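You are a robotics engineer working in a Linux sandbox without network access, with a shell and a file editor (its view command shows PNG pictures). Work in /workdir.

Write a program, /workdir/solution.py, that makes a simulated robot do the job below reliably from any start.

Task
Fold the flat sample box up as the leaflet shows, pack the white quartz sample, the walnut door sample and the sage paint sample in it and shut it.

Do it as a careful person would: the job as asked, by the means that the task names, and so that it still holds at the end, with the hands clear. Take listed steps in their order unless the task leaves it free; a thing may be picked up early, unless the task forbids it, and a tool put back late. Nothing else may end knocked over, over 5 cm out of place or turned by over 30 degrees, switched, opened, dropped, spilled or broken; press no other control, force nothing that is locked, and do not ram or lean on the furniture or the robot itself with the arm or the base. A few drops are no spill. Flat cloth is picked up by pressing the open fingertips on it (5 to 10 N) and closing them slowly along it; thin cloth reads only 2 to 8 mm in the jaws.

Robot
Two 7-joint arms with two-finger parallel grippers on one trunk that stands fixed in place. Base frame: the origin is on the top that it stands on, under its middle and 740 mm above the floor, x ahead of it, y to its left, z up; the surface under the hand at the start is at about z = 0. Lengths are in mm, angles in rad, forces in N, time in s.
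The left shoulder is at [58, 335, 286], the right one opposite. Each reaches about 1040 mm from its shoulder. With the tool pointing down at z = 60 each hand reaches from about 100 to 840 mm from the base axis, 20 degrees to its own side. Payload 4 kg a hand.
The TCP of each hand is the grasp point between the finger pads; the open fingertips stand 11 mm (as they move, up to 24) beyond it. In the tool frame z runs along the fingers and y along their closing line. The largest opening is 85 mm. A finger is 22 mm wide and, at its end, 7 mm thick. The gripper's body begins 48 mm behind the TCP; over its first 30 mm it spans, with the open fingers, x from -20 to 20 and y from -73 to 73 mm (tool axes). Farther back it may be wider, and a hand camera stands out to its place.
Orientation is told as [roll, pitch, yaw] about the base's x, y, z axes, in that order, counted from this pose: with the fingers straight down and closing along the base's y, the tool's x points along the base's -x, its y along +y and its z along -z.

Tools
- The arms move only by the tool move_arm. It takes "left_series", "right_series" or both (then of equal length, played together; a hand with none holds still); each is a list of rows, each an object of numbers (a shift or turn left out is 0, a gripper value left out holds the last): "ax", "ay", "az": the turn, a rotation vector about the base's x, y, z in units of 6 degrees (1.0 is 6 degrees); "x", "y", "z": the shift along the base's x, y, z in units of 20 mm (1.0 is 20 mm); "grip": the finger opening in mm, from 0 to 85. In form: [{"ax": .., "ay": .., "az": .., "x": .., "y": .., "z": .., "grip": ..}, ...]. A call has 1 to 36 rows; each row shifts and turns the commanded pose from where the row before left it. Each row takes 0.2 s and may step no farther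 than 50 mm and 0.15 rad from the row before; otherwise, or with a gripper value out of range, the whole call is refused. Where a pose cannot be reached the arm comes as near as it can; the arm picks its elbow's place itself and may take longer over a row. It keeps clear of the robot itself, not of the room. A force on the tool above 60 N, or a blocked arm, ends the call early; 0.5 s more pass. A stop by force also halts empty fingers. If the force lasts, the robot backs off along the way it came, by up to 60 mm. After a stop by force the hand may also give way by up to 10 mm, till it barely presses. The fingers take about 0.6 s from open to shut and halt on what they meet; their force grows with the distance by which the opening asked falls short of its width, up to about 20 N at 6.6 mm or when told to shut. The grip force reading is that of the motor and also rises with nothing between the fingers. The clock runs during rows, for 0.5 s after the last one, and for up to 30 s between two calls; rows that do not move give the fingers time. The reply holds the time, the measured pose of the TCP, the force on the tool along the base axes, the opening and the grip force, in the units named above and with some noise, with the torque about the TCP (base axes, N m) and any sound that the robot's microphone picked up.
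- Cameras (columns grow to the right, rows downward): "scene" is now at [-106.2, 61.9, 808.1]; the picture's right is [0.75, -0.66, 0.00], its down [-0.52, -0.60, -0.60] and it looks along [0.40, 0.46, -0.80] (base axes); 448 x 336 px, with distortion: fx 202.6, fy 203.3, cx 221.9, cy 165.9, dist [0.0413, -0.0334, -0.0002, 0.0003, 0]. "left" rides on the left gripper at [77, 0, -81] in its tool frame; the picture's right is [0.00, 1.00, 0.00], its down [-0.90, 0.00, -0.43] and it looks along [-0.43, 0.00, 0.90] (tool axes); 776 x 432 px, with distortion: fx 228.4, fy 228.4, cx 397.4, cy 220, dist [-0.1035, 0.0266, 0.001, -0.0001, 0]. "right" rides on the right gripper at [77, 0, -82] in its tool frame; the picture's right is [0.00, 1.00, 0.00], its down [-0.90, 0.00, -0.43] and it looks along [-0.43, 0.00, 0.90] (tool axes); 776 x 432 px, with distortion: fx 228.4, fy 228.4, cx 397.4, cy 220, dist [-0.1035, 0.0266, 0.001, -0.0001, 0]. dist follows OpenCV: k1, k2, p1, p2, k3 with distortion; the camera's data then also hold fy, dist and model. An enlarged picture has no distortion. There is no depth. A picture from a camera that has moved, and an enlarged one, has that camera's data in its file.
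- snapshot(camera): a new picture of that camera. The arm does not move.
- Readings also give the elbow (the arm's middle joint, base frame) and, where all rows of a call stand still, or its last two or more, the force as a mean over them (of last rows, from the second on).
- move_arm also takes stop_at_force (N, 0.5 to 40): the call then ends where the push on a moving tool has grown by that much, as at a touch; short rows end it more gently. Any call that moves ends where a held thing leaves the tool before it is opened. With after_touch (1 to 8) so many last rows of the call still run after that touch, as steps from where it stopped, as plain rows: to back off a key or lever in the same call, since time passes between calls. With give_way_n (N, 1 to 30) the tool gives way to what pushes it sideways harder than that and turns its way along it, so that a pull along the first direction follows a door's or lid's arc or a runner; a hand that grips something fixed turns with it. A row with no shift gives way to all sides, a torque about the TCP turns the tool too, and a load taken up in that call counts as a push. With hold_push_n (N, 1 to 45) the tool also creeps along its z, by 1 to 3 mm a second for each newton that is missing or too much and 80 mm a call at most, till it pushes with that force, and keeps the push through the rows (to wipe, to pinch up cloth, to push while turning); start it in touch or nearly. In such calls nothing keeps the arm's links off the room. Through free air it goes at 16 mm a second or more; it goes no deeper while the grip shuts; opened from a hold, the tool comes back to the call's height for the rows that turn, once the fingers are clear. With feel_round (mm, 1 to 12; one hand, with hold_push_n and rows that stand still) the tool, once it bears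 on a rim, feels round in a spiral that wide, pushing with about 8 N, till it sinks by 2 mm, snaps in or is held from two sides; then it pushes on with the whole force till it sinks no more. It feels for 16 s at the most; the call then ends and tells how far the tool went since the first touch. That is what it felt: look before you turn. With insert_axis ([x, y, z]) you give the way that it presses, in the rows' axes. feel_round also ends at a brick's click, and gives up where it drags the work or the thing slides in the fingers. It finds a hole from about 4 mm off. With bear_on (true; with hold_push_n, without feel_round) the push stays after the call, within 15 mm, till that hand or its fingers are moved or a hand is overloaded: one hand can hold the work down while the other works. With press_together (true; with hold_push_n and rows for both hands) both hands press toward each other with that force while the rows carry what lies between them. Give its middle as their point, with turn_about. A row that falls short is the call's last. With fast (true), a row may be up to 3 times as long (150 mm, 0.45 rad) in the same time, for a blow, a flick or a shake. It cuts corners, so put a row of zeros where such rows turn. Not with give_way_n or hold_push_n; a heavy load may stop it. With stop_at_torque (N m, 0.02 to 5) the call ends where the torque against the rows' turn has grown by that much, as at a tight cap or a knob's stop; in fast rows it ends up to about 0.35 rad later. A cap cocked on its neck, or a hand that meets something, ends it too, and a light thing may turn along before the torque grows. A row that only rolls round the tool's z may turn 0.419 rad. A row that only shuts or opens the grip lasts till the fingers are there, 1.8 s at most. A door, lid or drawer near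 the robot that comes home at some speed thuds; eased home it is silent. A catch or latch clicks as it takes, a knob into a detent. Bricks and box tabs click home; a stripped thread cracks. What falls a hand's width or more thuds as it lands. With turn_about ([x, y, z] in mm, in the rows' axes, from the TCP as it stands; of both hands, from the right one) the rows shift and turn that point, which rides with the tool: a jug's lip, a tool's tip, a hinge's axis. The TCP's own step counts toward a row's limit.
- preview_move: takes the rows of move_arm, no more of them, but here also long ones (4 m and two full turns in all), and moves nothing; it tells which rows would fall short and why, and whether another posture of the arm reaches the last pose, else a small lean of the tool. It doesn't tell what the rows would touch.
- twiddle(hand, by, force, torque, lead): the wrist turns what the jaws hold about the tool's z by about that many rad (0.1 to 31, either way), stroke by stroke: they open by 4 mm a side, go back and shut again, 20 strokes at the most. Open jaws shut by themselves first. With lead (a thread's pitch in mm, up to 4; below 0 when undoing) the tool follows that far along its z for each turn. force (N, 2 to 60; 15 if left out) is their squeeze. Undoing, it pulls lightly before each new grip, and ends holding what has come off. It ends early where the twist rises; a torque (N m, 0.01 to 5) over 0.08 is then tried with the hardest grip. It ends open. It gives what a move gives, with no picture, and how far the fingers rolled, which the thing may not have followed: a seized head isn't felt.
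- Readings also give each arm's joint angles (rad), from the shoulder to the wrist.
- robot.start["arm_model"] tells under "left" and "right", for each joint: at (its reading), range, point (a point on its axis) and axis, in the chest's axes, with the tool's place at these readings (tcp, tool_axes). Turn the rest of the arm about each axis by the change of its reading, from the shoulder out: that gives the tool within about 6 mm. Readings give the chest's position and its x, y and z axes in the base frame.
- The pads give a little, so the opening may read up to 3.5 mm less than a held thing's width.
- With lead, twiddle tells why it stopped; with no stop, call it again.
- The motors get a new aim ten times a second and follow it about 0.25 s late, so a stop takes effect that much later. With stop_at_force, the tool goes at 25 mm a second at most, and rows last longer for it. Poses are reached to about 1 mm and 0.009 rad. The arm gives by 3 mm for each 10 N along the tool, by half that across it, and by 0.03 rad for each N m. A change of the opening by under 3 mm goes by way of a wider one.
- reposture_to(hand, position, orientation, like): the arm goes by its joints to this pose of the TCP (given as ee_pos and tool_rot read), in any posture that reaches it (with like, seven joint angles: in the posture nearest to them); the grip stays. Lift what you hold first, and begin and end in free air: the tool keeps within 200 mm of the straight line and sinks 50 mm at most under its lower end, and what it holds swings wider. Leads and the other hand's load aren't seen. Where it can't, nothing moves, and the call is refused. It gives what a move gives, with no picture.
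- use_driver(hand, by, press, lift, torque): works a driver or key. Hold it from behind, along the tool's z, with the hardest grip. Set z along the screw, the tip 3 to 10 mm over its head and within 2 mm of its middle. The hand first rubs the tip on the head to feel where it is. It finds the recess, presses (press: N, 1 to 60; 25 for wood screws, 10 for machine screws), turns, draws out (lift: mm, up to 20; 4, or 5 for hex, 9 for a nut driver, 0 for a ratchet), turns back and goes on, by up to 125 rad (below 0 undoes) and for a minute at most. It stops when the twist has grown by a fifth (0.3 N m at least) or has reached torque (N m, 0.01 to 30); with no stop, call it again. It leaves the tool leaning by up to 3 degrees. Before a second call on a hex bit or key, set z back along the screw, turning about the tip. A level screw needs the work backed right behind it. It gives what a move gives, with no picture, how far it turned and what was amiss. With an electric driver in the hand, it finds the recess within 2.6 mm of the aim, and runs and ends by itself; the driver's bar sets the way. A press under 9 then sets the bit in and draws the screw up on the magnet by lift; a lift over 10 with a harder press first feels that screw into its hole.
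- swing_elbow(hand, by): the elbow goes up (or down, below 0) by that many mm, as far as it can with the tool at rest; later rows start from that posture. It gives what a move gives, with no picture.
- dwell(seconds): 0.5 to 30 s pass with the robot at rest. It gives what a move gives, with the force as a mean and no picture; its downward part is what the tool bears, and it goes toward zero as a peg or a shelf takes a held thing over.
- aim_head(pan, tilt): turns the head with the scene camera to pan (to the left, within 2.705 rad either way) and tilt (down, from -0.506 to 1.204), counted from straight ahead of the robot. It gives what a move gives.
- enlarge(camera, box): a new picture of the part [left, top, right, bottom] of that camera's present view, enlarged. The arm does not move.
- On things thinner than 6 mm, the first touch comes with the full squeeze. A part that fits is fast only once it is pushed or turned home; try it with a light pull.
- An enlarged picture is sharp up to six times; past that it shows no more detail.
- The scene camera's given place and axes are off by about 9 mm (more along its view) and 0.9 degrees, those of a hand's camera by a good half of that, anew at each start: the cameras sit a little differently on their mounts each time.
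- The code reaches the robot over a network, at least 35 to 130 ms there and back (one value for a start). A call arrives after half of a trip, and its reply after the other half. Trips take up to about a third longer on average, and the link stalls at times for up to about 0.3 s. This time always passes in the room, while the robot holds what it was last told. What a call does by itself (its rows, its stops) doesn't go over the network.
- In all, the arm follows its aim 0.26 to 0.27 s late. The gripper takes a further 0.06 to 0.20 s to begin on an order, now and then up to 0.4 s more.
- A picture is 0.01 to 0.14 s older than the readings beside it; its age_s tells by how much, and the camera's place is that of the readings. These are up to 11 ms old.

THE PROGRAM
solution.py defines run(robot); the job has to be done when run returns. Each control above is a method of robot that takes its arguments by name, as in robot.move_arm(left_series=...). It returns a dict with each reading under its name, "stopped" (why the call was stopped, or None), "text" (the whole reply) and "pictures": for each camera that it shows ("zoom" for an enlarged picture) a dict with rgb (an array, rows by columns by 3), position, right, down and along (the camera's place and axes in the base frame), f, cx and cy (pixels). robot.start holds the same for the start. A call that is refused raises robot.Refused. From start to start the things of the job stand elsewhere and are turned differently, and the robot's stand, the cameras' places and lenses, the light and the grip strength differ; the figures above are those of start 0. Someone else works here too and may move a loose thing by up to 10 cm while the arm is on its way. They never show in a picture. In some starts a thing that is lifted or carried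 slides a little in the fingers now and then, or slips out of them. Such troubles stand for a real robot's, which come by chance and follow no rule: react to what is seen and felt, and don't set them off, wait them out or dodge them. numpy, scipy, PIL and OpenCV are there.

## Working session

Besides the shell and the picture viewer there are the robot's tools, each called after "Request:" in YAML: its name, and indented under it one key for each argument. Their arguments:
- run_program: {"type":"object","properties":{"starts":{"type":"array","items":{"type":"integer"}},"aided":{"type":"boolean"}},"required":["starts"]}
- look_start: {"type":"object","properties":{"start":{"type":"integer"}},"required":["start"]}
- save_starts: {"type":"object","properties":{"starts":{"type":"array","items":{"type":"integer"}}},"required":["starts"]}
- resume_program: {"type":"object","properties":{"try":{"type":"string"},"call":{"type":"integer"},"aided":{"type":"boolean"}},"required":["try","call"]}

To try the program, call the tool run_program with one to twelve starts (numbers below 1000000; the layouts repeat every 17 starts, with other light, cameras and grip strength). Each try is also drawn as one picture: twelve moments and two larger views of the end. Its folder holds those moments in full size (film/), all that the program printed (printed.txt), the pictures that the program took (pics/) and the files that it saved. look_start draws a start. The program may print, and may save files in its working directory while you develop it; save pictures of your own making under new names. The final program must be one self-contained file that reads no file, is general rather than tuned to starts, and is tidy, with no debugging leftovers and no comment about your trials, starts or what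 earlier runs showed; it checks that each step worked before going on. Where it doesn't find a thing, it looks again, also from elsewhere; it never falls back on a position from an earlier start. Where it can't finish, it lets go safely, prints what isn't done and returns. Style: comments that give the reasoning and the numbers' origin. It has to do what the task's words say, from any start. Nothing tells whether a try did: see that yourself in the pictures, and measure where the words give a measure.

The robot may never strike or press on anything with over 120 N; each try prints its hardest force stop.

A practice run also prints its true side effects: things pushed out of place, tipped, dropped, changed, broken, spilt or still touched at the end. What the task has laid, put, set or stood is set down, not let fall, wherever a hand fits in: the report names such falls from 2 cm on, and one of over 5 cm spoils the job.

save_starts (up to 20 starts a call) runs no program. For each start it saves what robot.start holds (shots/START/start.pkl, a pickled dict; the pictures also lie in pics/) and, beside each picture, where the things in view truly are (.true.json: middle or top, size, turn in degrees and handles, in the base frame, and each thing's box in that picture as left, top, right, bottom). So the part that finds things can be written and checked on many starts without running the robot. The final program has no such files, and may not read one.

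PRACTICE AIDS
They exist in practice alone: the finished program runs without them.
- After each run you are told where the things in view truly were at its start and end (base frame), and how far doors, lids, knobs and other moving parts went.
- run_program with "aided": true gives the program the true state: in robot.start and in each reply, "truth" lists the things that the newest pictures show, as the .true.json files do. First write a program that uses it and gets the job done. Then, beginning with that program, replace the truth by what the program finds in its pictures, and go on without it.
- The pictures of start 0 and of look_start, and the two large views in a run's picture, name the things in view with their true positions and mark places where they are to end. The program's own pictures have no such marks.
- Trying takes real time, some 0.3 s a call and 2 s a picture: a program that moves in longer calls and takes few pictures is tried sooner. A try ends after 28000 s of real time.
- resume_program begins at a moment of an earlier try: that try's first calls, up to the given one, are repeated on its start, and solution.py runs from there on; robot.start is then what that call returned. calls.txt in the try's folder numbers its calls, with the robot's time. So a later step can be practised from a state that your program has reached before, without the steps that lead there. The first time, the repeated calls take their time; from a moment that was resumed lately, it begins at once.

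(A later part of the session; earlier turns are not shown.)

```bash
cd /workdir && ls -la . dev dev/src && wc dev/src/* && cat tmp/mock_b.txt | tail -30; ps aux | grep -c mock
```

```text
.:
total 148
drwxr-xr-x  9 agent agent   4096 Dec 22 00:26 .
drwxr-xr-x 22 root  root    4096 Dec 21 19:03 ..
drwxr-xr-x  2 agent agent   4096 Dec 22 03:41 __pycache__
drwxr-xr-x  3 agent agent   4096 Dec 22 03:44 dev
-rw-r--r--  1 agent agent      0 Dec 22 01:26 log.txt
drwxr-xr-x  2 agent agent   4096 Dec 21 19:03 pics
drwxr-xr-x 64 agent agent   4096 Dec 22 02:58 runs
drwxr-xr-x 35 agent agent   4096 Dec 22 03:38 shots
-rw-r--r--  1 agent agent 106881 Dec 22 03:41 solution.py
drwxr-xr-x  3 agent agent   4096 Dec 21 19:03 start0
drwxr-xr-x  4 agent agent   4096 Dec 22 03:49 tmp

dev:
total 164
drwxr-xr-x 3 agent agent 4096 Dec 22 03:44 .
drwxr-xr-x 9 agent agent 4096 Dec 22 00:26 ..
-rw-r--r-- 1 agent agent 3202 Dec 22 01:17 aided.py
-rw-r--r-- 1 agent agent  865 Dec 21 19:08 base.py
-rwxr-xr-x 1 agent agent  135 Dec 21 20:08 build.sh
-rw-r--r-- 1 agent agent  320 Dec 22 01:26 ed.py
-rw-r--r-- 1 agent agent 4176 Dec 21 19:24 exp.py
-rw-r--r-- 1 agent agent 1796 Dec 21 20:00 kin0.py
-rw-r--r-- 1 agent agent 1141 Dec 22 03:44 lib.py
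-rwxr-xr-x 1 agent agent  210 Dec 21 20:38 log.sh
-rw-r--r-- 1 agent agent 5268 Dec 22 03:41 mock.py
-rwxr-xr-x 1 agent agent  174 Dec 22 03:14 mockall.sh
-rw-r--r-- 1 agent agent  944 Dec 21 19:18 mont.py
-rw-r--r-- 1 agent agent 1749 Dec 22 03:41 run1.py
-rw-r--r-- 1 agent agent 1781 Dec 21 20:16 run2.py
-rw-r--r-- 1 agent agent 2192 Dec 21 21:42 run3.py
-rw-r--r-- 1 agent agent 1780 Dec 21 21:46 run4.py
-rw-r--r-- 1 agent agent 1230 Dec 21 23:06 run5.py
drwxr-xr-x 2 agent agent 4096 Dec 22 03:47 src
-rw-r--r-- 1 agent agent 1965 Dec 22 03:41 t_col.py
-rw-r--r-- 1 agent agent 1651 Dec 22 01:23 t_comp.py
-rw-r--r-- 1 agent agent  942 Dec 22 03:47 t_first.py
-rw-r--r-- 1 agent agent  769 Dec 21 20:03 t_kin.py
-rw-r--r-- 1 agent agent 1093 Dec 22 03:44 t_leaf.py
-rw-r--r-- 1 agent agent 1548 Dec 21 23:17 t_map.py
-rw-r--r-- 1 agent agent 1343 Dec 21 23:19 t_map2.py
-rw-r--r-- 1 agent agent  717 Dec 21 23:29 t_map3.py
-rw-r--r-- 1 agent agent 1029 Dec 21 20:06 t_plan.py
-rw-r--r-- 1 agent agent 1589 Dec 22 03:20 topview.py
-rw-r--r-- 1 agent agent 5726 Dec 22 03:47 truthroom.py
-rw-r--r-- 1 agent agent 1451 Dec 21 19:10 vis.py
-rw-r--r-- 1 agent agent  913 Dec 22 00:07 x1.py
-rw-r--r-- 1 agent agent  383 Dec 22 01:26 x2.py
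-rw-r--r-- 1 agent agent  825 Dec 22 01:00 x3.py
-rw-r--r-- 1 agent agent 2698 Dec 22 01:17 x4.py
-rw-r--r-- 1 agent agent  708 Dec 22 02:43 x5.py
-rw-r--r-- 1 agent agent 2395 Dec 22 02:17 x6.py
-rw-r--r-- 1 agent agent  571 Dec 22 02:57 x7.py

dev/src:
total 152
drwxr-xr-x 2 agent agent  4096 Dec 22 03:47 .
drwxr-xr-x 3 agent agent  4096 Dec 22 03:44 ..
-rw-r--r-- 1 agent agent  3610 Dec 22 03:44 10_geometry.py
-rw-r--r-- 1 agent agent  8454 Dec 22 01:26 20_arm.py
-rw-r--r-- 1 agent agent  4822 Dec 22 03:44 30_box.py
-rw-r--r-- 1 agent agent 18660 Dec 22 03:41 40_plan.py
-rw-r--r-- 1 agent agent 18576 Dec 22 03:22 45_strokes.py
-rw-r--r-- 1 agent agent  8765 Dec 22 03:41 50_motion.py
-rw-r--r-- 1 agent agent 18145 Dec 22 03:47 55_view.py
-rw-r--r-- 1 agent agent 10156 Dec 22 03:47 60_eyes.py
-rw-r--r-- 1 agent agent 22692 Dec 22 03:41 65_crew.py
-rw-r--r-- 1 agent agent 10928 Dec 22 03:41 70_job.py
   101    476   3610 dev/src/10_geometry.py
   160   1264   8454 dev/src/20_arm.py
   110    677   4822 dev/src/30_box.py
   366   2267  18660 dev/src/40_plan.py
   386   2753  18576 dev/src/45_strokes.py
   180   1010   8765 dev/src/50_motion.py
   332   2202  18145 dev/src/55_view.py
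   197   1195  10156 dev/src/60_eyes.py
   422   2366  22692 dev/src/65_crew.py
   222   1146  10928 dev/src/70_job.py
  2476  15356 124808 total
0 crr41 (whl) (sal) [545,-66,-111] crl160 ear191 ear230 str238 eal270 ear298 stl330 crl350 [489,-94,24] ror421 se-441 crl471 crr518 crl568 lil620 upl669 (whl^) pa-715 (wal) pa-745 (sal) pa-770 sh-808 calls 413 cpu 65
11 crr42 (whl) (sal) [486,-82,-93] crl132 ear160 ear178 str186 eal220 [444,-96,-3] eal276 stl293 crr326 ror364 se-389 crl424 crl476 [458,-25,12] crl537 lil570 upl612 (whl) pa-636 (wal) pa-654 (sal) pa-674 sh-712 calls 390 cpu 81
4 crr39 crl81 [507,-59,-22] ear137 ear158 str169 ear188 eal230 stl246 (wal) crr287 ror330 se-354 [323,40,-142] crr400 crr437 crl473 lir502 upr543 (whl^) pa-580 (wal) pa-606 (sal) pa-629 sh-662 calls 357 cpu 41
7 (whl) crr55 [549,-1,-22] crl112 ear149 ear169 str179 ear199 eal242 stl271 crr311 ror334 se-361 (sal) [648,155,-37] crl428 crl463 crr492 lir535 upl596 (whl) pa-614 (wal) pa-645 (sal^) pa-669 sh-702 calls 385 cpu 63
8 (whl) crr66 crl107 (sal^) [523,-13,-20] ear217 ear238 str248 ear268 eal314 stl347 crr385 ror422 se-450 [650,58,-27] crl497 crl537 crr574 lir612 upl671 (whl) pa-693 (wal) pa-712 (sal^) pa-748 !!shut lid: the left hand was stopped: out of reach (mock) calls 390 cpu 80
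10 crr41 (whl) [525,-53,-18] crl120 ear164 ear186 str196 ear216 eal266 stl298 crr337 ror367 se-395 (sal^) [638,60,-25] crl483 crl519 crr561 lir596 upl647 (whl) pa-674 (wal) pa-693 (sal^) pa-729 sh-761 calls 408 cpu 77
5 crr40 crl87 ear131 ear147 str155 ear174 eal218 stl237 crr280 ror328 se-350 [692,-26,0] crl390 (wal) [650,45,-30] crl486 crr515 lir558 upl610 (whl) pa-627 !!pack walnut door sample: no hand can take it to the box [692,2,-30] !!pack walnut door sample: no hand can take it to the box [735,-40,-30] !!pack walnut door sample: no hand can take it to the box calls 362 cpu 68
9 (sal) crr70 crl135 [533,21,-35] ear190 ear210 str220 ear240 eal289 stl298 crr343 [491,7,-12] ror407 se-427 crl463 [660,35,-27] crl527 crr575 lir618 upl665 (whl) pa-684 (wal) pa-702 (sal) pa-723 !!shut lid: the left hand was stopped: out of reach (mock) calls 384 cpu 74
2 (sal) crr41 (wal) [523,-41,-23] crl103 ear143 ear164 str174 ear194 eal237 stl256 (whl) crr309 ror354 se-374 [580,100,-23] crl413 crl448 crr483 lil523 upl576 (whl) pa-599 (wal) pa-619 (sal) pa-636 !!shut lid: the left hand was stopped: out of reach (mock) calls 364 cpu 82
6 crr31 crl74 [42,-1,-8] [-31,-25,-18] [-390,-154,-100] ear182 eal221 stl239 eal263 !!ear left back ear: the right arm finds no route [-334,-126,-115] ear359 str377 crl408 !!roll front wall: the arms cannot get at it [-164,-126,58] !!roll front wall: the arms cannot get at it [-249,-126,73] ror484 se-526 !!crease lid flap: the right arm finds no route [-362,-154,95] !!crease lid flap: the right arm finds no route [-419,-98,178] crr655 crr691 crl732 lir805 !!upright back wall: the right arm finds no route [-362,-98,-107] !!upright back wall: the right arm finds no route [-320,-140,-107] !!upright back wall: the right arm finds no route calls 502 cpu 247
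14 (wal) crr64 crl99 (whl) [479,-86,-124] ear188 ear207 str213 eal251 ear275 stl297 crl316 rol352 se-376 [252,56,-154] crr436 crr479 crr523 lir552 upr591 (whl^) pa-637 (wal) pa-662 (sal) pa-696 sh-729 calls 380 cpu 54
12 crr45 crl86 (wal) [504,13,-25] !!ear right back ear: the arms cannot get at it [532,-43,-18] ear162 ear182 str193 ear213 eal237 stl257 (sal) crr333 ror354 se-373 [575,112,-32] crl411 crl453 crr495 lil526 upl559 (whl) pa-578 (wal) pa-595 (sal) pa-614 !!shut lid: the left hand was stopped: out of reach (mock) calls 355 cpu 80
7
```

```bash
cd /workdir && cat dev/src/55_view.py dev/src/60_eyes.py
```

```text
# --------------------------------------------------------------------------- pictures

GRID = 4  # pixels between the rays that tell what hides what


class Prisms:
    """Convex outlines with a thickness: the box's panels, the leaflet's sheet."""

    def __init__(self, outlines, thickness, spacing):
        self.planes = np.tile([0.0, 0, 0, 1], (len(outlines), max(map(len, outlines)) + 2, 1))
        rows = []
        for part, corners in enumerate(outlines):
            self.planes[part, :2] = [(0, 0, 1, thickness), (0, 0, -1, 0)]
            corners = corners * [1, 1, 0]
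            for k, (a, b) in enumerate(zip(corners, np.roll(corners, -1, 0))):
                rim = unit(np.cross(b - a, UP))
                rim *= np.sign(rim @ (a - corners.mean(0)))
                self.planes[part, k + 2] = *rim, rim @ a
                count = int(np.linalg.norm(b - a) / spacing)
                rows += [(part, a + (b - a) * (i + 0.5) / count + (face > 0) * thickness * UP, rim, face * UP)
                         for i in range(count) for face in (-1, 1)]
        # Points along the edges, with the normals of the two faces that meet there.
        self.part, self.point, self.rim, self.face = (np.array(column) for column in zip(*rows))

    def depth(self, frames, origin, rays):
        """How far each ray goes before it meets a prism."""
        normals = self.planes[..., :3] @ np.swapaxes(frames[0], 1, 2)
        ahead = self.planes[..., 3] + np.einsum("npi,ni->np", normals, frames[1] - origin)
        facing = np.einsum("npi,ki->pnk", normals, rays, optimize=True)
        reach = ahead.T[..., None] / np.where(facing == 0, 1e-9, facing)
        enter = np.where(facing < 0, reach, 0).max(0)
        return np.where(enter < np.where(facing >= 0, reach, 1e6).min(0), enter, np.inf).min(0)

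    def contours(self, frames, origin):
        """The edges that stand out against something farther off, seen from `origin`.

        For points along them: the prism, the point, the way across the edge to the outside, and
        whether no other prism is behind.
        """
        R = frames[0][self.part]
        point, rim, face = (np.einsum("kij,kj->ki", R, v) for v in (self.point, self.rim, self.face))
        point += frames[1][self.part]
        ray = unit(point - origin)
        across = np.cross(np.cross(rim, face), ray)
        keep = ((rim * ray).sum(1) * (face * ray).sum(1) < 0) & (np.linalg.norm(across, axis=1) > 0.3)
        across = unit(across * np.sign((across * (rim + face)).sum(1))[:, None])
        part, point, across = self.part[keep], point[keep], across[keep]
        beside = point + 1.2 * across - origin
        behind = self.depth(frames, origin, unit(beside))
        keep = behind > np.linalg.norm(beside, axis=1) + 8
        return part[keep], point[keep], across[keep], np.isinf(behind[keep])


def sphere_depth(centres, radii, origin, rays):
    """How far each ray goes before it meets a sphere, leaving out those round its origin."""
    centres = np.float32(centres - origin)
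    squared = (centres ** 2).sum(1) - np.float32(radii) ** 2
    ahead = centres[squared > 200] @ np.float32(rays.T)
    inside = ahead ** 2 - squared[squared > 200, None]
    return np.where((inside > 0) & (ahead > 0), ahead - np.sqrt(np.abs(inside)), np.inf).min(0, initial=np.inf)


def ramp(values, middle, width):
    return np.clip((values - middle) / width, -1, 1)


class View:
    """One picture, with its camera's place and what is known to stand in its way."""

    def __init__(self, camera, picture, mount, spheres):
        self.camera, self.mount = camera, mount  # the mount's error: a shift and a turn
        self.position = np.array(picture["position"], float)
        self.given = Rotation.from_matrix(np.column_stack(
            [picture[axis] for axis in ("right", "down", "along")])).as_matrix()
        self.focal = np.array([picture["f"], picture.get("fy", picture["f"])], float)
        self.centre = np.array([picture["cx"], picture["cy"]], float)
        self.lens = np.array(picture.get("dist", np.zeros(5)), float)
        self.log = np.log(cv2.GaussianBlur(np.float32(picture["rgb"]), (0, 0), 0.7) + 4)
        self.size = np.array(self.log.shape[1::-1])
        pixels = np.stack(np.meshgrid(*(np.arange(0.0, n, GRID) for n in self.size)), -1)
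        self.shape = pixels.shape[:2]
        matrix = np.column_stack([np.vstack([np.diag(self.focal), (0, 0)]), (*self.centre, 1)])
        flat = cv2.undistortPoints(pixels.reshape(-1, 1, 2), matrix, self.lens)[:, 0]
        self.widest = float((flat ** 2).sum(1).max())
        self.own_rays = unit(np.column_stack([flat, np.ones(len(flat))]))
        self.robot = sphere_depth(*spheres, self.origin, self.rays)
        self.free = self.bare = self.tones = None

    @property
    def origin(self):
        return self.position + self.given @ self.mount[:3]

    @property
    def axes(self):
        return self.given @ Rotation.from_rotvec(self.mount[3:]).as_matrix()

    @property
    def rays(self):
        return self.own_rays @ self.axes.T

    def ground(self):
        """Where the rays meet the table's plane."""
        rays = self.rays
        return self.origin + rays * (self.origin[2] / np.maximum(-rays[:, 2:], 1e-3))

    def prepare(self, depth, table, grey):
        """Notes how far each ray gets and which end on the table, whose colour is `grey`."""
        depth = np.minimum(depth, self.robot).reshape(self.shape)
        self.free = ndimage.minimum_filter(np.float32(np.minimum(depth, 1e4)), 3)
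        self.bare = np.float32((self.free == 1e4) & table.reshape(self.shape))
        self.tones = tones(self.log) - np.float32(grey)

    def project(self, points):
        """Pixels of points; far outside the picture for those behind the camera."""
        x, y, z = np.moveaxis(np.float32(points - self.origin) @ np.float32(self.axes), -1, 0)
        x, y = x / np.maximum(z, 1), y / np.maximum(z, 1)
        r = np.minimum(x * x + y * y, self.widest)
        k1, k2, p1, p2, k3 = self.lens.tolist()
        radial = 1 + r * (k1 + r * (k2 + r * k3))
        bent = np.stack([x * radial + 2 * p1 * x * y + p2 * (r + 2 * x * x),
                         y * radial + 2 * p2 * x * y + p1 * (r + 2 * y * y)], -1)
        return np.where(((z > 1) & (r < self.widest))[..., None],
                        bent * np.float32(self.focal) + np.float32(self.centre), np.float32(-99))

    def sample(self, image, points, scale=1):
        """Values of an image at points of the room; zero outside the picture."""
        pixels = self.project(points).reshape(-1, 2) / np.float32(scale)
        padded = np.pad(pixels, ((0, -len(pixels) % 1024 or 1024), (0, 0))).reshape(-1, 1024, 2)
        values = cv2.remap(image, padded, None, cv2.INTER_LINEAR)
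        return values.reshape(-1, *image.shape[2:])[:len(pixels)].reshape(points.shape[:-1] + image.shape[2:])

    def free_depth(self, points):
        """How far the sight is free toward each point; nought near the picture's border."""
        pixels = np.round(self.project(points) / GRID).astype(int)
        inside = ((pixels > 0) & (pixels < np.array(self.shape[::-1]) - 1)).all(-1)
        pixels[~inside] = 0
        return np.where(inside, self.free[pixels[..., 1], pixels[..., 0]], 0)

    def sees(self, points):
        return self.free_depth(points) > np.linalg.norm(points - self.origin, axis=-1)

    def contours(self, prisms, frames):
        """Those of the prisms' contours that are in sight; the last tells if the table is behind."""
        part, point, across, alone = prisms.contours(frames, self.origin)
        keep = self.sees(point + 3 * across) & self.sees(point - 3 * across)
        bare = alone & (self.sample(self.bare, point + 4 * across, GRID) > 0.9)
        return part[keep], point[keep], across[keep], bare[keep]

    def likeness(self, kind):
        """For each pixel, from -1 to 1, whether it has the colour of that kind of thing.

        Against the table's grey, the tones (warmth, redness, lightness) are about: card (0.44, 0, 0),
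        paper (0.12, 0, 0.34), quartz (0, 0, 0.45), walnut (0.38, 0.2, -0.2), sage (-0.1, -0.32, -0.2).
        """
        warmth, redness, light = np.moveaxis(self.tones, -1, 0)
        tests = {"card": lambda: (ramp(warmth, 0.23, 0.2), ramp(-redness, -0.14, 0.03)),
                 "paper": lambda: (ramp(light + warmth, 0.24, 0.15), ramp(-warmth, -0.3, 0.05)),
                 "table": lambda: (ramp(-np.abs(warmth + 0.03), -0.2, 0.05), ramp(light, -0.58, 0.1),
                                   ramp(-np.abs(redness), -0.15, 0.05)),
                 "white": lambda: (light / 0.22 - np.maximum(warmth - 0.15, 0) / 0.08,),
                 "walnut": lambda: (ramp(redness, 0.1, 0.06), ramp(warmth, 0.15, 0.1)),
                 "sage": lambda: (ramp(-redness, 0.14, 0.09), ramp(-warmth, -0.2, 0.1))}
        return np.min(tests[kind](), 0)

    def evidence(self, kind):
        """The likeness, but nought where something else is known to be in the way."""
        hidden = cv2.resize(np.float32(self.free < 1e4), None, fx=GRID, fy=GRID)
        return self.likeness(kind) * (hidden[:self.size[1], :self.size[0]] < 0.5)

    def edge_profiles(self, likeness, contours, reach):
        """Across each contour point: offsets (mm), and how much of an edge is there (0 to 1).

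        Against the table it is the drop in likeness, elsewhere any step in colour.
        """
        _, point, across, bare = contours
        pixel = np.linalg.norm(point - self.origin, axis=1) / self.focal[0]
        step = np.maximum(0.6 * pixel, 0.45)
        count = int(np.ceil(np.median(reach / step))) + 4 if len(step) else 5
        offsets = step[:, None] * np.arange(-count, count + 1)
        points = point[:, None] + offsets[..., None] * across[:, None]
        kernel = np.array([1, 1.5, 1.2, 0, -1.2, -1.5, -1]) / 3.7
        drop = ndimage.correlate1d(self.sample(likeness, points), kernel, 1) / 1.3
        change = ndimage.correlate1d(self.sample(self.log, points), kernel, 1)
        strength = np.where(bare[:, None], drop, 1.3 * np.tanh(np.linalg.norm(change, axis=-1) / 0.5))
        return offsets[:, 3:-3], (strength * ndimage.minimum_filter1d(self.sees(points), 7, 1))[:, 3:-3]

    def find_edges(self, likeness, contours, reach):
        """For each contour point the offset (mm) of the best edge nearby, and its strength."""
        offsets, strength = self.edge_profiles(likeness, contours, reach)
        rows, inner = np.arange(len(offsets)), slice(1, -1)
        peaks = (strength[:, inner] >= strength[:, :-2]) & (strength[:, inner] > strength[:, 2:])
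        rated = strength[:, inner] * peaks * (1 - 0.4 * (offsets[:, inner] / offsets[:, -1:]) ** 2)
        best = rated.argmax(1) + 1
        before, at, after_ = (strength[rows, best + k] for k in (-1, 0, 1))
        share = 0.5 * (before - after_) / np.minimum(before - 2 * at + after_, -1e-6)
        return (offsets[rows, best] + np.clip(share, -0.5, 0.5) * (offsets[:, 1] - offsets[:, 0]),
                at * peaks[rows, best - 1])


def tones(log):
    """Warmth, redness and lightness from the logarithms of red, green and blue."""
    return log @ np.float32([[1, 0, -1], [1.2, -2, 0.8], [1 / 3] * 3]).T


def lattice(centre, reach, step):
    """Places round a place: within (x, y, yaw) of it, so far apart."""
    axes = [np.arange(-int(r / s), int(r / s) + 1) * s for r, s in zip(reach, step)]
    return centre + np.stack(np.meshgrid(*axes, indexing="ij"), -1).reshape(-1, 3)


def probe(view, image, points, places):
    """An image's values at points of a thing, for each of the places where it might be."""
    parts = np.array_split(places, len(places) * len(points) // 400000 + 1)
    return np.vstack([view.sample(image, on_places(points, part)) for part in parts])


def best_apart(places, scores, count):
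    """The best places, leaving out near neighbours of better ones."""
    scores, found = scores.astype(float), []
    for _ in range(count):
        found.append(places[scores.argmax()])
        apart = places - found[-1]
        scores[np.hypot(np.hypot(*apart[:, :2].T), 3 * wrap(apart[:, 2])) < 45] = -np.inf
    return found


class Thing:
    """Prisms in a place on the table, which can be fitted to pictures."""

    def __init__(self, prisms, kind, own_frames, place, angles):
        self.prisms, self.kind, self.own_frames = prisms, kind, own_frames
        self.place, self.angles = np.array(place, float), dict(angles)

    def changed(self, place=None, angles=()):
        return Thing(self.prisms, self.kind, self.own_frames,
                     self.place if place is None else place, {**self.angles, **dict(angles)})

    def frames(self):
        R, t = (np.array(a) for a in zip(*self.own_frames(self.angles).values()))
        turned, shift = placed(self.place)
        return turned @ R, t @ turned.T + shift

    def depth(self, view):
        return self.prisms.depth(self.frames(), view.origin, view.rays)

    def sweep(self, views, places, gap, overhead=False):
        """For each place, how much more of the thing's colour is just inside its outline than
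        just outside: the sum over some 50 pairs of probes, `gap` mm from it, in each picture."""
        frames, (R, t), total = self.frames(), placed(self.place), np.zeros(len(places))
        for view in views:
            _, point, across, alone = self.prisms.contours(frames, t + 3000 * UP if overhead else view.origin)
            pairs = np.flatnonzero(alone)[::int(alone.sum() / 50) + 1]
            probes = np.vstack([point[pairs] + s * gap * across[pairs] for s in (-1, 1)])
            if len(pairs):
                values = probe(view, view.evidence(self.kind), (probes - t) @ R, places)
                total += values @ np.repeat([1, -1], len(pairs))
        return total

    def search(self, views, places, overhead=False):
        """Goes to the best of these places, which may be 20 mm and 6 degrees apart."""
        found = []
        for rough in best_apart(places, self.sweep(views, places, 13, overhead), 6):
            near = lattice(rough, (20, 20, 6), (5, 5, 1.5))
            scores = self.changed(rough).sweep(views, near, 6)
            found.append((scores.max(), near[scores.argmax()]))
        score, self.place = max(found, key=lambda pair: pair[0])
        return score

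    def agreement(self, views, likenesses):
        """For each contour point in sight: its prism, whether the table is behind it, and how
        much of an edge the picture has there."""
        frames, found = self.frames(), []
        for view, likeness in zip(views, likenesses):
            contours = view.contours(self.prisms, frames)
            strength = view.edge_profiles(likeness, contours, 0.8)[1].max(1)
            found.append((contours[0], contours[3], np.clip(strength, 0, 1)))
        return [np.concatenate(column) for column in zip(*found)]

    def fit(self, views, doubts, reaches, cameras=(), skipped=()):
        """Moves the thing, and turns its hinges, till its contours lie on the pictures' edges.

        `doubts` says how far the place (mm) and each hinge (degrees) may be off. The mounts of
        `cameras` are corrected along with it. Tells how far each of these may then be off.
        """
        hinges = [name for name in doubts if name != "place"]
        spread = np.r_[doubts["place"] * np.array([1, 1, 0.3]), [doubts[name] for name in hinges],
                       np.tile([6, 6, 6, 0.012, 0.012, 0.012], len(cameras))]
        mounts = {view.camera: view.mount for view in views}
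        moved = np.concatenate([np.zeros(3 + len(hinges))] + [mounts[camera] for camera in cameras])
        likenesses = [view.likeness(self.kind) for view in views]
        for reach in reaches:
            J, offset, error = (np.concatenate(column) for column in zip(*(
                self.equations(view, likeness, reach, hinges, cameras, skipped)
                for view, likeness in zip(views, likenesses))))
            change = np.zeros(len(spread))
            for _ in range(4):
                # Neighbouring points err together, so each counts for a fifth.
                weight = 0.2 / error ** 2 / (1 + ((offset - J @ change) / np.maximum(error * 2, reach / 3)) ** 4)
                known = J.T @ (J * weight[:, None]) + np.diag(spread ** -2)
                change = np.linalg.solve(known, J.T @ (weight * offset) - moved / spread ** 2)
            moved += change
            self.place = self.place + change[:3]
            for name, by in zip(hinges, change[3:]):
                self.angles[name] = self.angles.get(name, 0.0) + by
            for camera, by in zip(cameras, change[3 + len(hinges):].reshape(-1, 6)):
                mounts[camera] += by
        return np.sqrt(np.diag(np.linalg.inv(known)))

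    def equations(self, view, likeness, reach, hinges, cameras, skipped):
        """How each contour point moves across its edge with each unknown, how far it should, and
        how well that is known."""
        frames = self.frames()
        contours = view.contours(self.prisms, frames)
        offset, strength = view.find_edges(likeness, contours, reach)
        keep = (strength > 0.45) & ~np.isin(contours[0], skipped)
        part, point, across, bare = (a[keep] for a in contours)

        def turning(axis, centre):
            return (np.cross(axis, point - centre) * across).sum(1)

        columns = [across[:, 0], across[:, 1], np.radians(turning(UP, self.place * [1, 1, 0]))]
        for name in hinges:
            R, t = (a[PANEL_NUMBER[name]] for a in frames)
            centre, _, axis = crease(name)
            columns.append(np.radians(turning(R @ axis, R @ centre + t)) * np.isin(part, riding_on(name)))
        for camera in cameras:
            columns += [-(across @ axis) * (camera == view.camera) for axis in view.axes.T]
            columns += [-turning(axis, view.origin) * (camera == view.camera) for axis in view.axes.T]
        pixel = np.linalg.norm(point - view.origin, axis=1) / view.focal[0]
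        return np.column_stack(columns), offset[keep], np.hypot(np.where(bare, 0.35, 1.4), 0.35 * pixel)


# --------------------------------------------------------------------------- what is where

def rectangle(x, y):
    return np.array([(-x, -y, 0), (x, -y, 0), (x, y, 0), (-x, y, 0)], float)


BOX_PRISMS = Prisms([outline(name) for name in PANELS], CARD, 6.0)
SAMPLE_PRISM = Prisms([rectangle(*SAMPLE_HALF[:2])], 2 * SAMPLE_HALF[2], 8.0)
# The leaflet, measured in pictures: a sheet that leans back by 30 degrees over a flat foot.
# Its frame: origin under the foot's middle, y to the back.
SHEET_PRISM = Prisms([rectangle(209.5, 152.5)], 2.0, 10.0)
SHEET_FRAME = turn(EX, 60.0), np.array([0.0, -20.0, 132.0])
FOOT_PRISM = Prisms([rectangle(210, 97)], 4.0, 50.0)
LEAFLET_SOLIDS = Solids([solid(SHEET_FRAME[1], (210, 153, 0), SHEET_FRAME[0], 4),
                         solid((0, 0, 0), (210, 96, 0), rounding=4),
                         solid((0, 20, 80), (170, 0, 80), rounding=20)])


def lying(prisms, place, height=0.0):
    return Thing(prisms, None, lambda _: {0: (np.eye(3), height * UP)}, place, {})


def body_spheres():
    """The robot's fixed parts as strings of spheres."""
    centres, radii = [], []
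    for middle, axes, half, rounding in ROBOT_BODY.items[:-1]:
        along = np.argmax(half)
        for t in np.linspace(-1, 1, int(half[along] / 12) + 2):
            centres.append(middle + t * half[along] * axes[:, along])
            radii.append(rounding + np.sort(half)[1])
    return np.array(centres), np.array(radii)


def best_rectangle(weights):
    """Rows and columns of the block round the middle of an array that has the greatest sum."""
    middle = len(weights) // 2
    bounds = [[middle - 8, middle + 8], [middle - 8, middle + 8]]
    for axis in (0, 1) * 4:
        low, high = bounds[1 - axis]
        running = np.r_[0, np.cumsum(np.moveaxis(weights, axis, 0)[:, low:high].sum(1))]
        bounds[axis] = [running[:middle].argmin(), middle + running[middle:].argmax()]
    return running[bounds[1][1]] - running[bounds[1][0]], bounds


def sample_probes(floor):
    """Points round a sample's top: just inside, just outside, and just outside at its foot."""
    top = SAMPLE_PRISM.face[:, 2] > 0
    point, rim = SAMPLE_PRISM.point[top] + floor * UP, SAMPLE_PRISM.rim[top]
    return np.vstack([point - 3.5 * rim, point + 3.5 * rim, point + 3.5 * rim - 2 * SAMPLE_HALF[2] * UP])


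class Eyes:
    """Finds the table, the leaflet, the box and the samples in pictures, and keeps track of them."""

    def __init__(self, hands):
        self.hands = hands
        self.mounts = {camera: np.zeros(6) for camera in ("scene",) + HANDS}
        self.greys = {}  # the table's tones in each camera
        self.room = self.leaflet = self.box = None
        self.samples = {}  # name: place
        self.floors = {}  # name: the height of what it lies on

    @property
    def place(self):
        return self.box.place

    @property
    def angles(self):
        return self.box.angles

    def sample_solids(self, but=None):
        return Solids(sample_solid(spot) for name, spot in self.samples.items() if name != but)

    # ---- pictures

    def view(self, camera, reply=None):
        """The picture that a reply holds, or a new one."""
        reply = reply or self.hands.robot.snapshot(camera=camera)
        centres, radii = [[part] for part in body_spheres()]
        for hand, arm in self.hands.arms.items():
            readings = reply if hand + "_ee_pos" in reply else self.hands.reply
            centres.append(arm.spheres(readings[hand + "_joint angles"], readings[hand + "_grip_width"]))
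            radii.append(RADII)
        view = View(camera, reply["pictures"][camera], self.mounts[camera],
                    (np.vstack(centres), np.concatenate(radii)))
        self.prepare([view], "box")
        return view

    def prepare(self, views, subject):
        """Readies pictures for a look at one thing: all the others are in its way."""
        things = {name: lying(SAMPLE_PRISM, spot, self.floors.get(name, 0.0))
                  for name, spot in self.samples.items()}
        if self.leaflet:
            things.update(leaflet=self.leaflet, foot=lying(FOOT_PRISM, self.leaflet.place))
        if self.box:
            things["box"] = self.box
        for view in views:
            depths = {name: thing.depth(view) for name, thing in things.items()}
            ground = view.ground()
            table = (self.room.on_table(ground) > 0 if self.room
                     else np.linalg.norm(ground, axis=1) < 750)
            tone = tones(view.log[::GRID, ::GRID]).reshape(-1, 3)
            grey = (table & np.isinf(np.min([view.robot, *depths.values()], 0)) & (tone[:, 2] > 3.8)
                    & (np.abs(tone[:, 0]) < 0.22) & (np.abs(tone[:, 1]) < 0.16))
            if grey.sum() > 150:
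                self.greys[view.camera] = np.median(tone[grey], 0)
            others = [depth for name, depth in depths.items() if name != subject]
            view.prepare(np.min([view.robot, *others], 0), table, self.greys.get(view.camera, (0, 0, 4.9)))

    # ---- the first look round

    def find_leaflet(self, views):
        """The leaflet stands within reach, and faces the robot more than not."""
        places = lattice(np.zeros(3), (850, 850, 177), (20, 20, 6))
        back = (turn(UP, places[:, 2]) @ EY * places)[:, :2].sum(1)
        places = places[(back > 100) & (np.hypot(*places[:, :2].T) < 850)]
        leaflet = Thing(SHEET_PRISM, "paper", lambda _: {0: SHEET_FRAME}, np.zeros(3), {})
        self.prepare(views, "leaflet")
        if leaflet.search(views, places, overhead=True) > 35:
            self.leaflet = leaflet

    def find_blank(self, views):
        places = lattice(np.zeros(3), (800, 800, 177), (20, 20, 6))
        box = Thing(BOX_PRISMS, "card", panel_frames, np.zeros(3), {})
        self.prepare(views, "box")
        if box.search(views, places[np.hypot(*places[:, :2].T) < 800], overhead=True) > 30:
            self.box = box

    def find_room(self, views, spare):
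        """The table is the rectangle round the robot that holds the most grey; a wall rises from
        the edge behind the leaflet. The furniture is taken as larger by `spare`."""
        cell, half = 8.0, 150
        points = np.stack([*np.mgrid[-half:half + 1, -half:half + 1] * cell,
                           np.zeros((2 * half + 1,) * 2)], -1)
        self.prepare(views, None)
        votes = sum(view.sample(view.evidence("table"), points) * 300 * view.origin[2]
                    / ((points - view.origin) ** 2).sum(-1) for view in views)
        weights = np.clip(4 * votes, -1, 1) - 0.03  # what no picture shows is not counted on
        weights[(LEAFLET_SOLIDS.moved(*placed(self.leaflet.place)).distance(points) < 0)] = 0.5
        found = []
        for yaw in self.leaflet.place[2] + np.arange(-40, 40, 0.5):
            matrix = cv2.getRotationMatrix2D((half, half), -yaw, 1.0)
            found.append((*best_rectangle(cv2.warpAffine(np.float32(weights), matrix, weights.shape)), yaw))
        _, bounds, yaw = max(found, key=lambda fit: fit[0])
        axes = turn(UP, yaw)
        edges = [(*sign * axes[:2, axis], sign * (bounds[axis][sign > 0] - half - 0.5) * cell)
                 for axis in (0, 1) for sign in (-1, 1)]
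        wall = solid(axes[:, 1] * (edges[3][2] + 500), (3000, 500, 3000), axes, 4)
        furniture = Solids([wall]) + LEAFLET_SOLIDS.moved(*placed(self.leaflet.place))
        self.room = Room(Solids((c, A, h, r + spare) for c, A, h, r in furniture.items), edges)

    # ---- the samples

    def sample_scores(self, name, views, places):
        """For each place: the share of the sample's outline that the pictures bear out, and the
        share that they would show. Near pictures count for more."""
        probes = sample_probes(self.floors.get(name, 0.0))
        scores, shares, weights = [], [], []
        for view in views:
            inside, beside, below = np.split(probe(view, view.likeness(name.split()[0]), probes, places), 3, 1)
            seen = np.mean(np.split(view.sees(on_places(probes, places)), 3, 1)[:2], 0) == 1
            # On the camera's side the upper probe meets the sample's flank, on the other the lower.
            step = np.clip(inside - np.minimum(beside, below), -1, 1) * (inside > -0.6)
            scores.append((step * seen).mean(1))
            shares.append(seen.mean(1))
            weights.append(np.linalg.norm(places.mean(0) * [1, 1, 0] - view.origin) ** -2)
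        weights = np.array(weights) * (np.max(shares, 1) + 1e-6)
        return np.average(scores, 0, weights), np.average(shares, 0, weights)

    def refine_sample(self, name, views, spot, turns):
        """The best place near a spot, its score, and the share of its outline in sight."""
        for reach, step in (((16, 16, turns), (4, 4, 7.5)), ((4, 4, 6), (1.3, 1.3, 2))):
            places = lattice(spot, reach, step)
            scores, shares = self.sample_scores(name, views, places)
            best = np.argmax(scores - 2e-3 * np.linalg.norm(places - spot, axis=1) / step[0])
            spot = places[best]
        return spot, scores[best], shares[best]

    def find_sample(self, name, views):
        """Looks all over the table for patches of its colour, and among those for its shape."""
        self.prepare(views, name)
        spots = lattice(np.zeros(3), (1000, 1000, 0), (10, 10, 1))
        spots = spots[self.room.on_table(spots) > 0]
        ring = turn(UP, np.arange(0, 360, 45.0)) @ EX
        probes = np.vstack([13 * ring, 68 * ring]) + 2 * SAMPLE_HALF[2] * UP
        patches = np.zeros(len(spots))
        for view in views:
            values = probe(view, view.likeness(name.split()[0]), probes, spots)
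            contrast = np.percentile(values[:, :8], 30, axis=1) - np.percentile(values[:, 8:], 70, axis=1)
            patches += np.clip(contrast, 0, 2) * view.sees(spots + 22 * UP)
        spot, score, share = max((self.refine_sample(name, views, rough, 90)
                                  for rough in best_apart(spots, patches, 7)), key=lambda found: found[1])
        if score > max(0.4, 0.6 * share):
            self.samples[name] = spot
        return score, share
```

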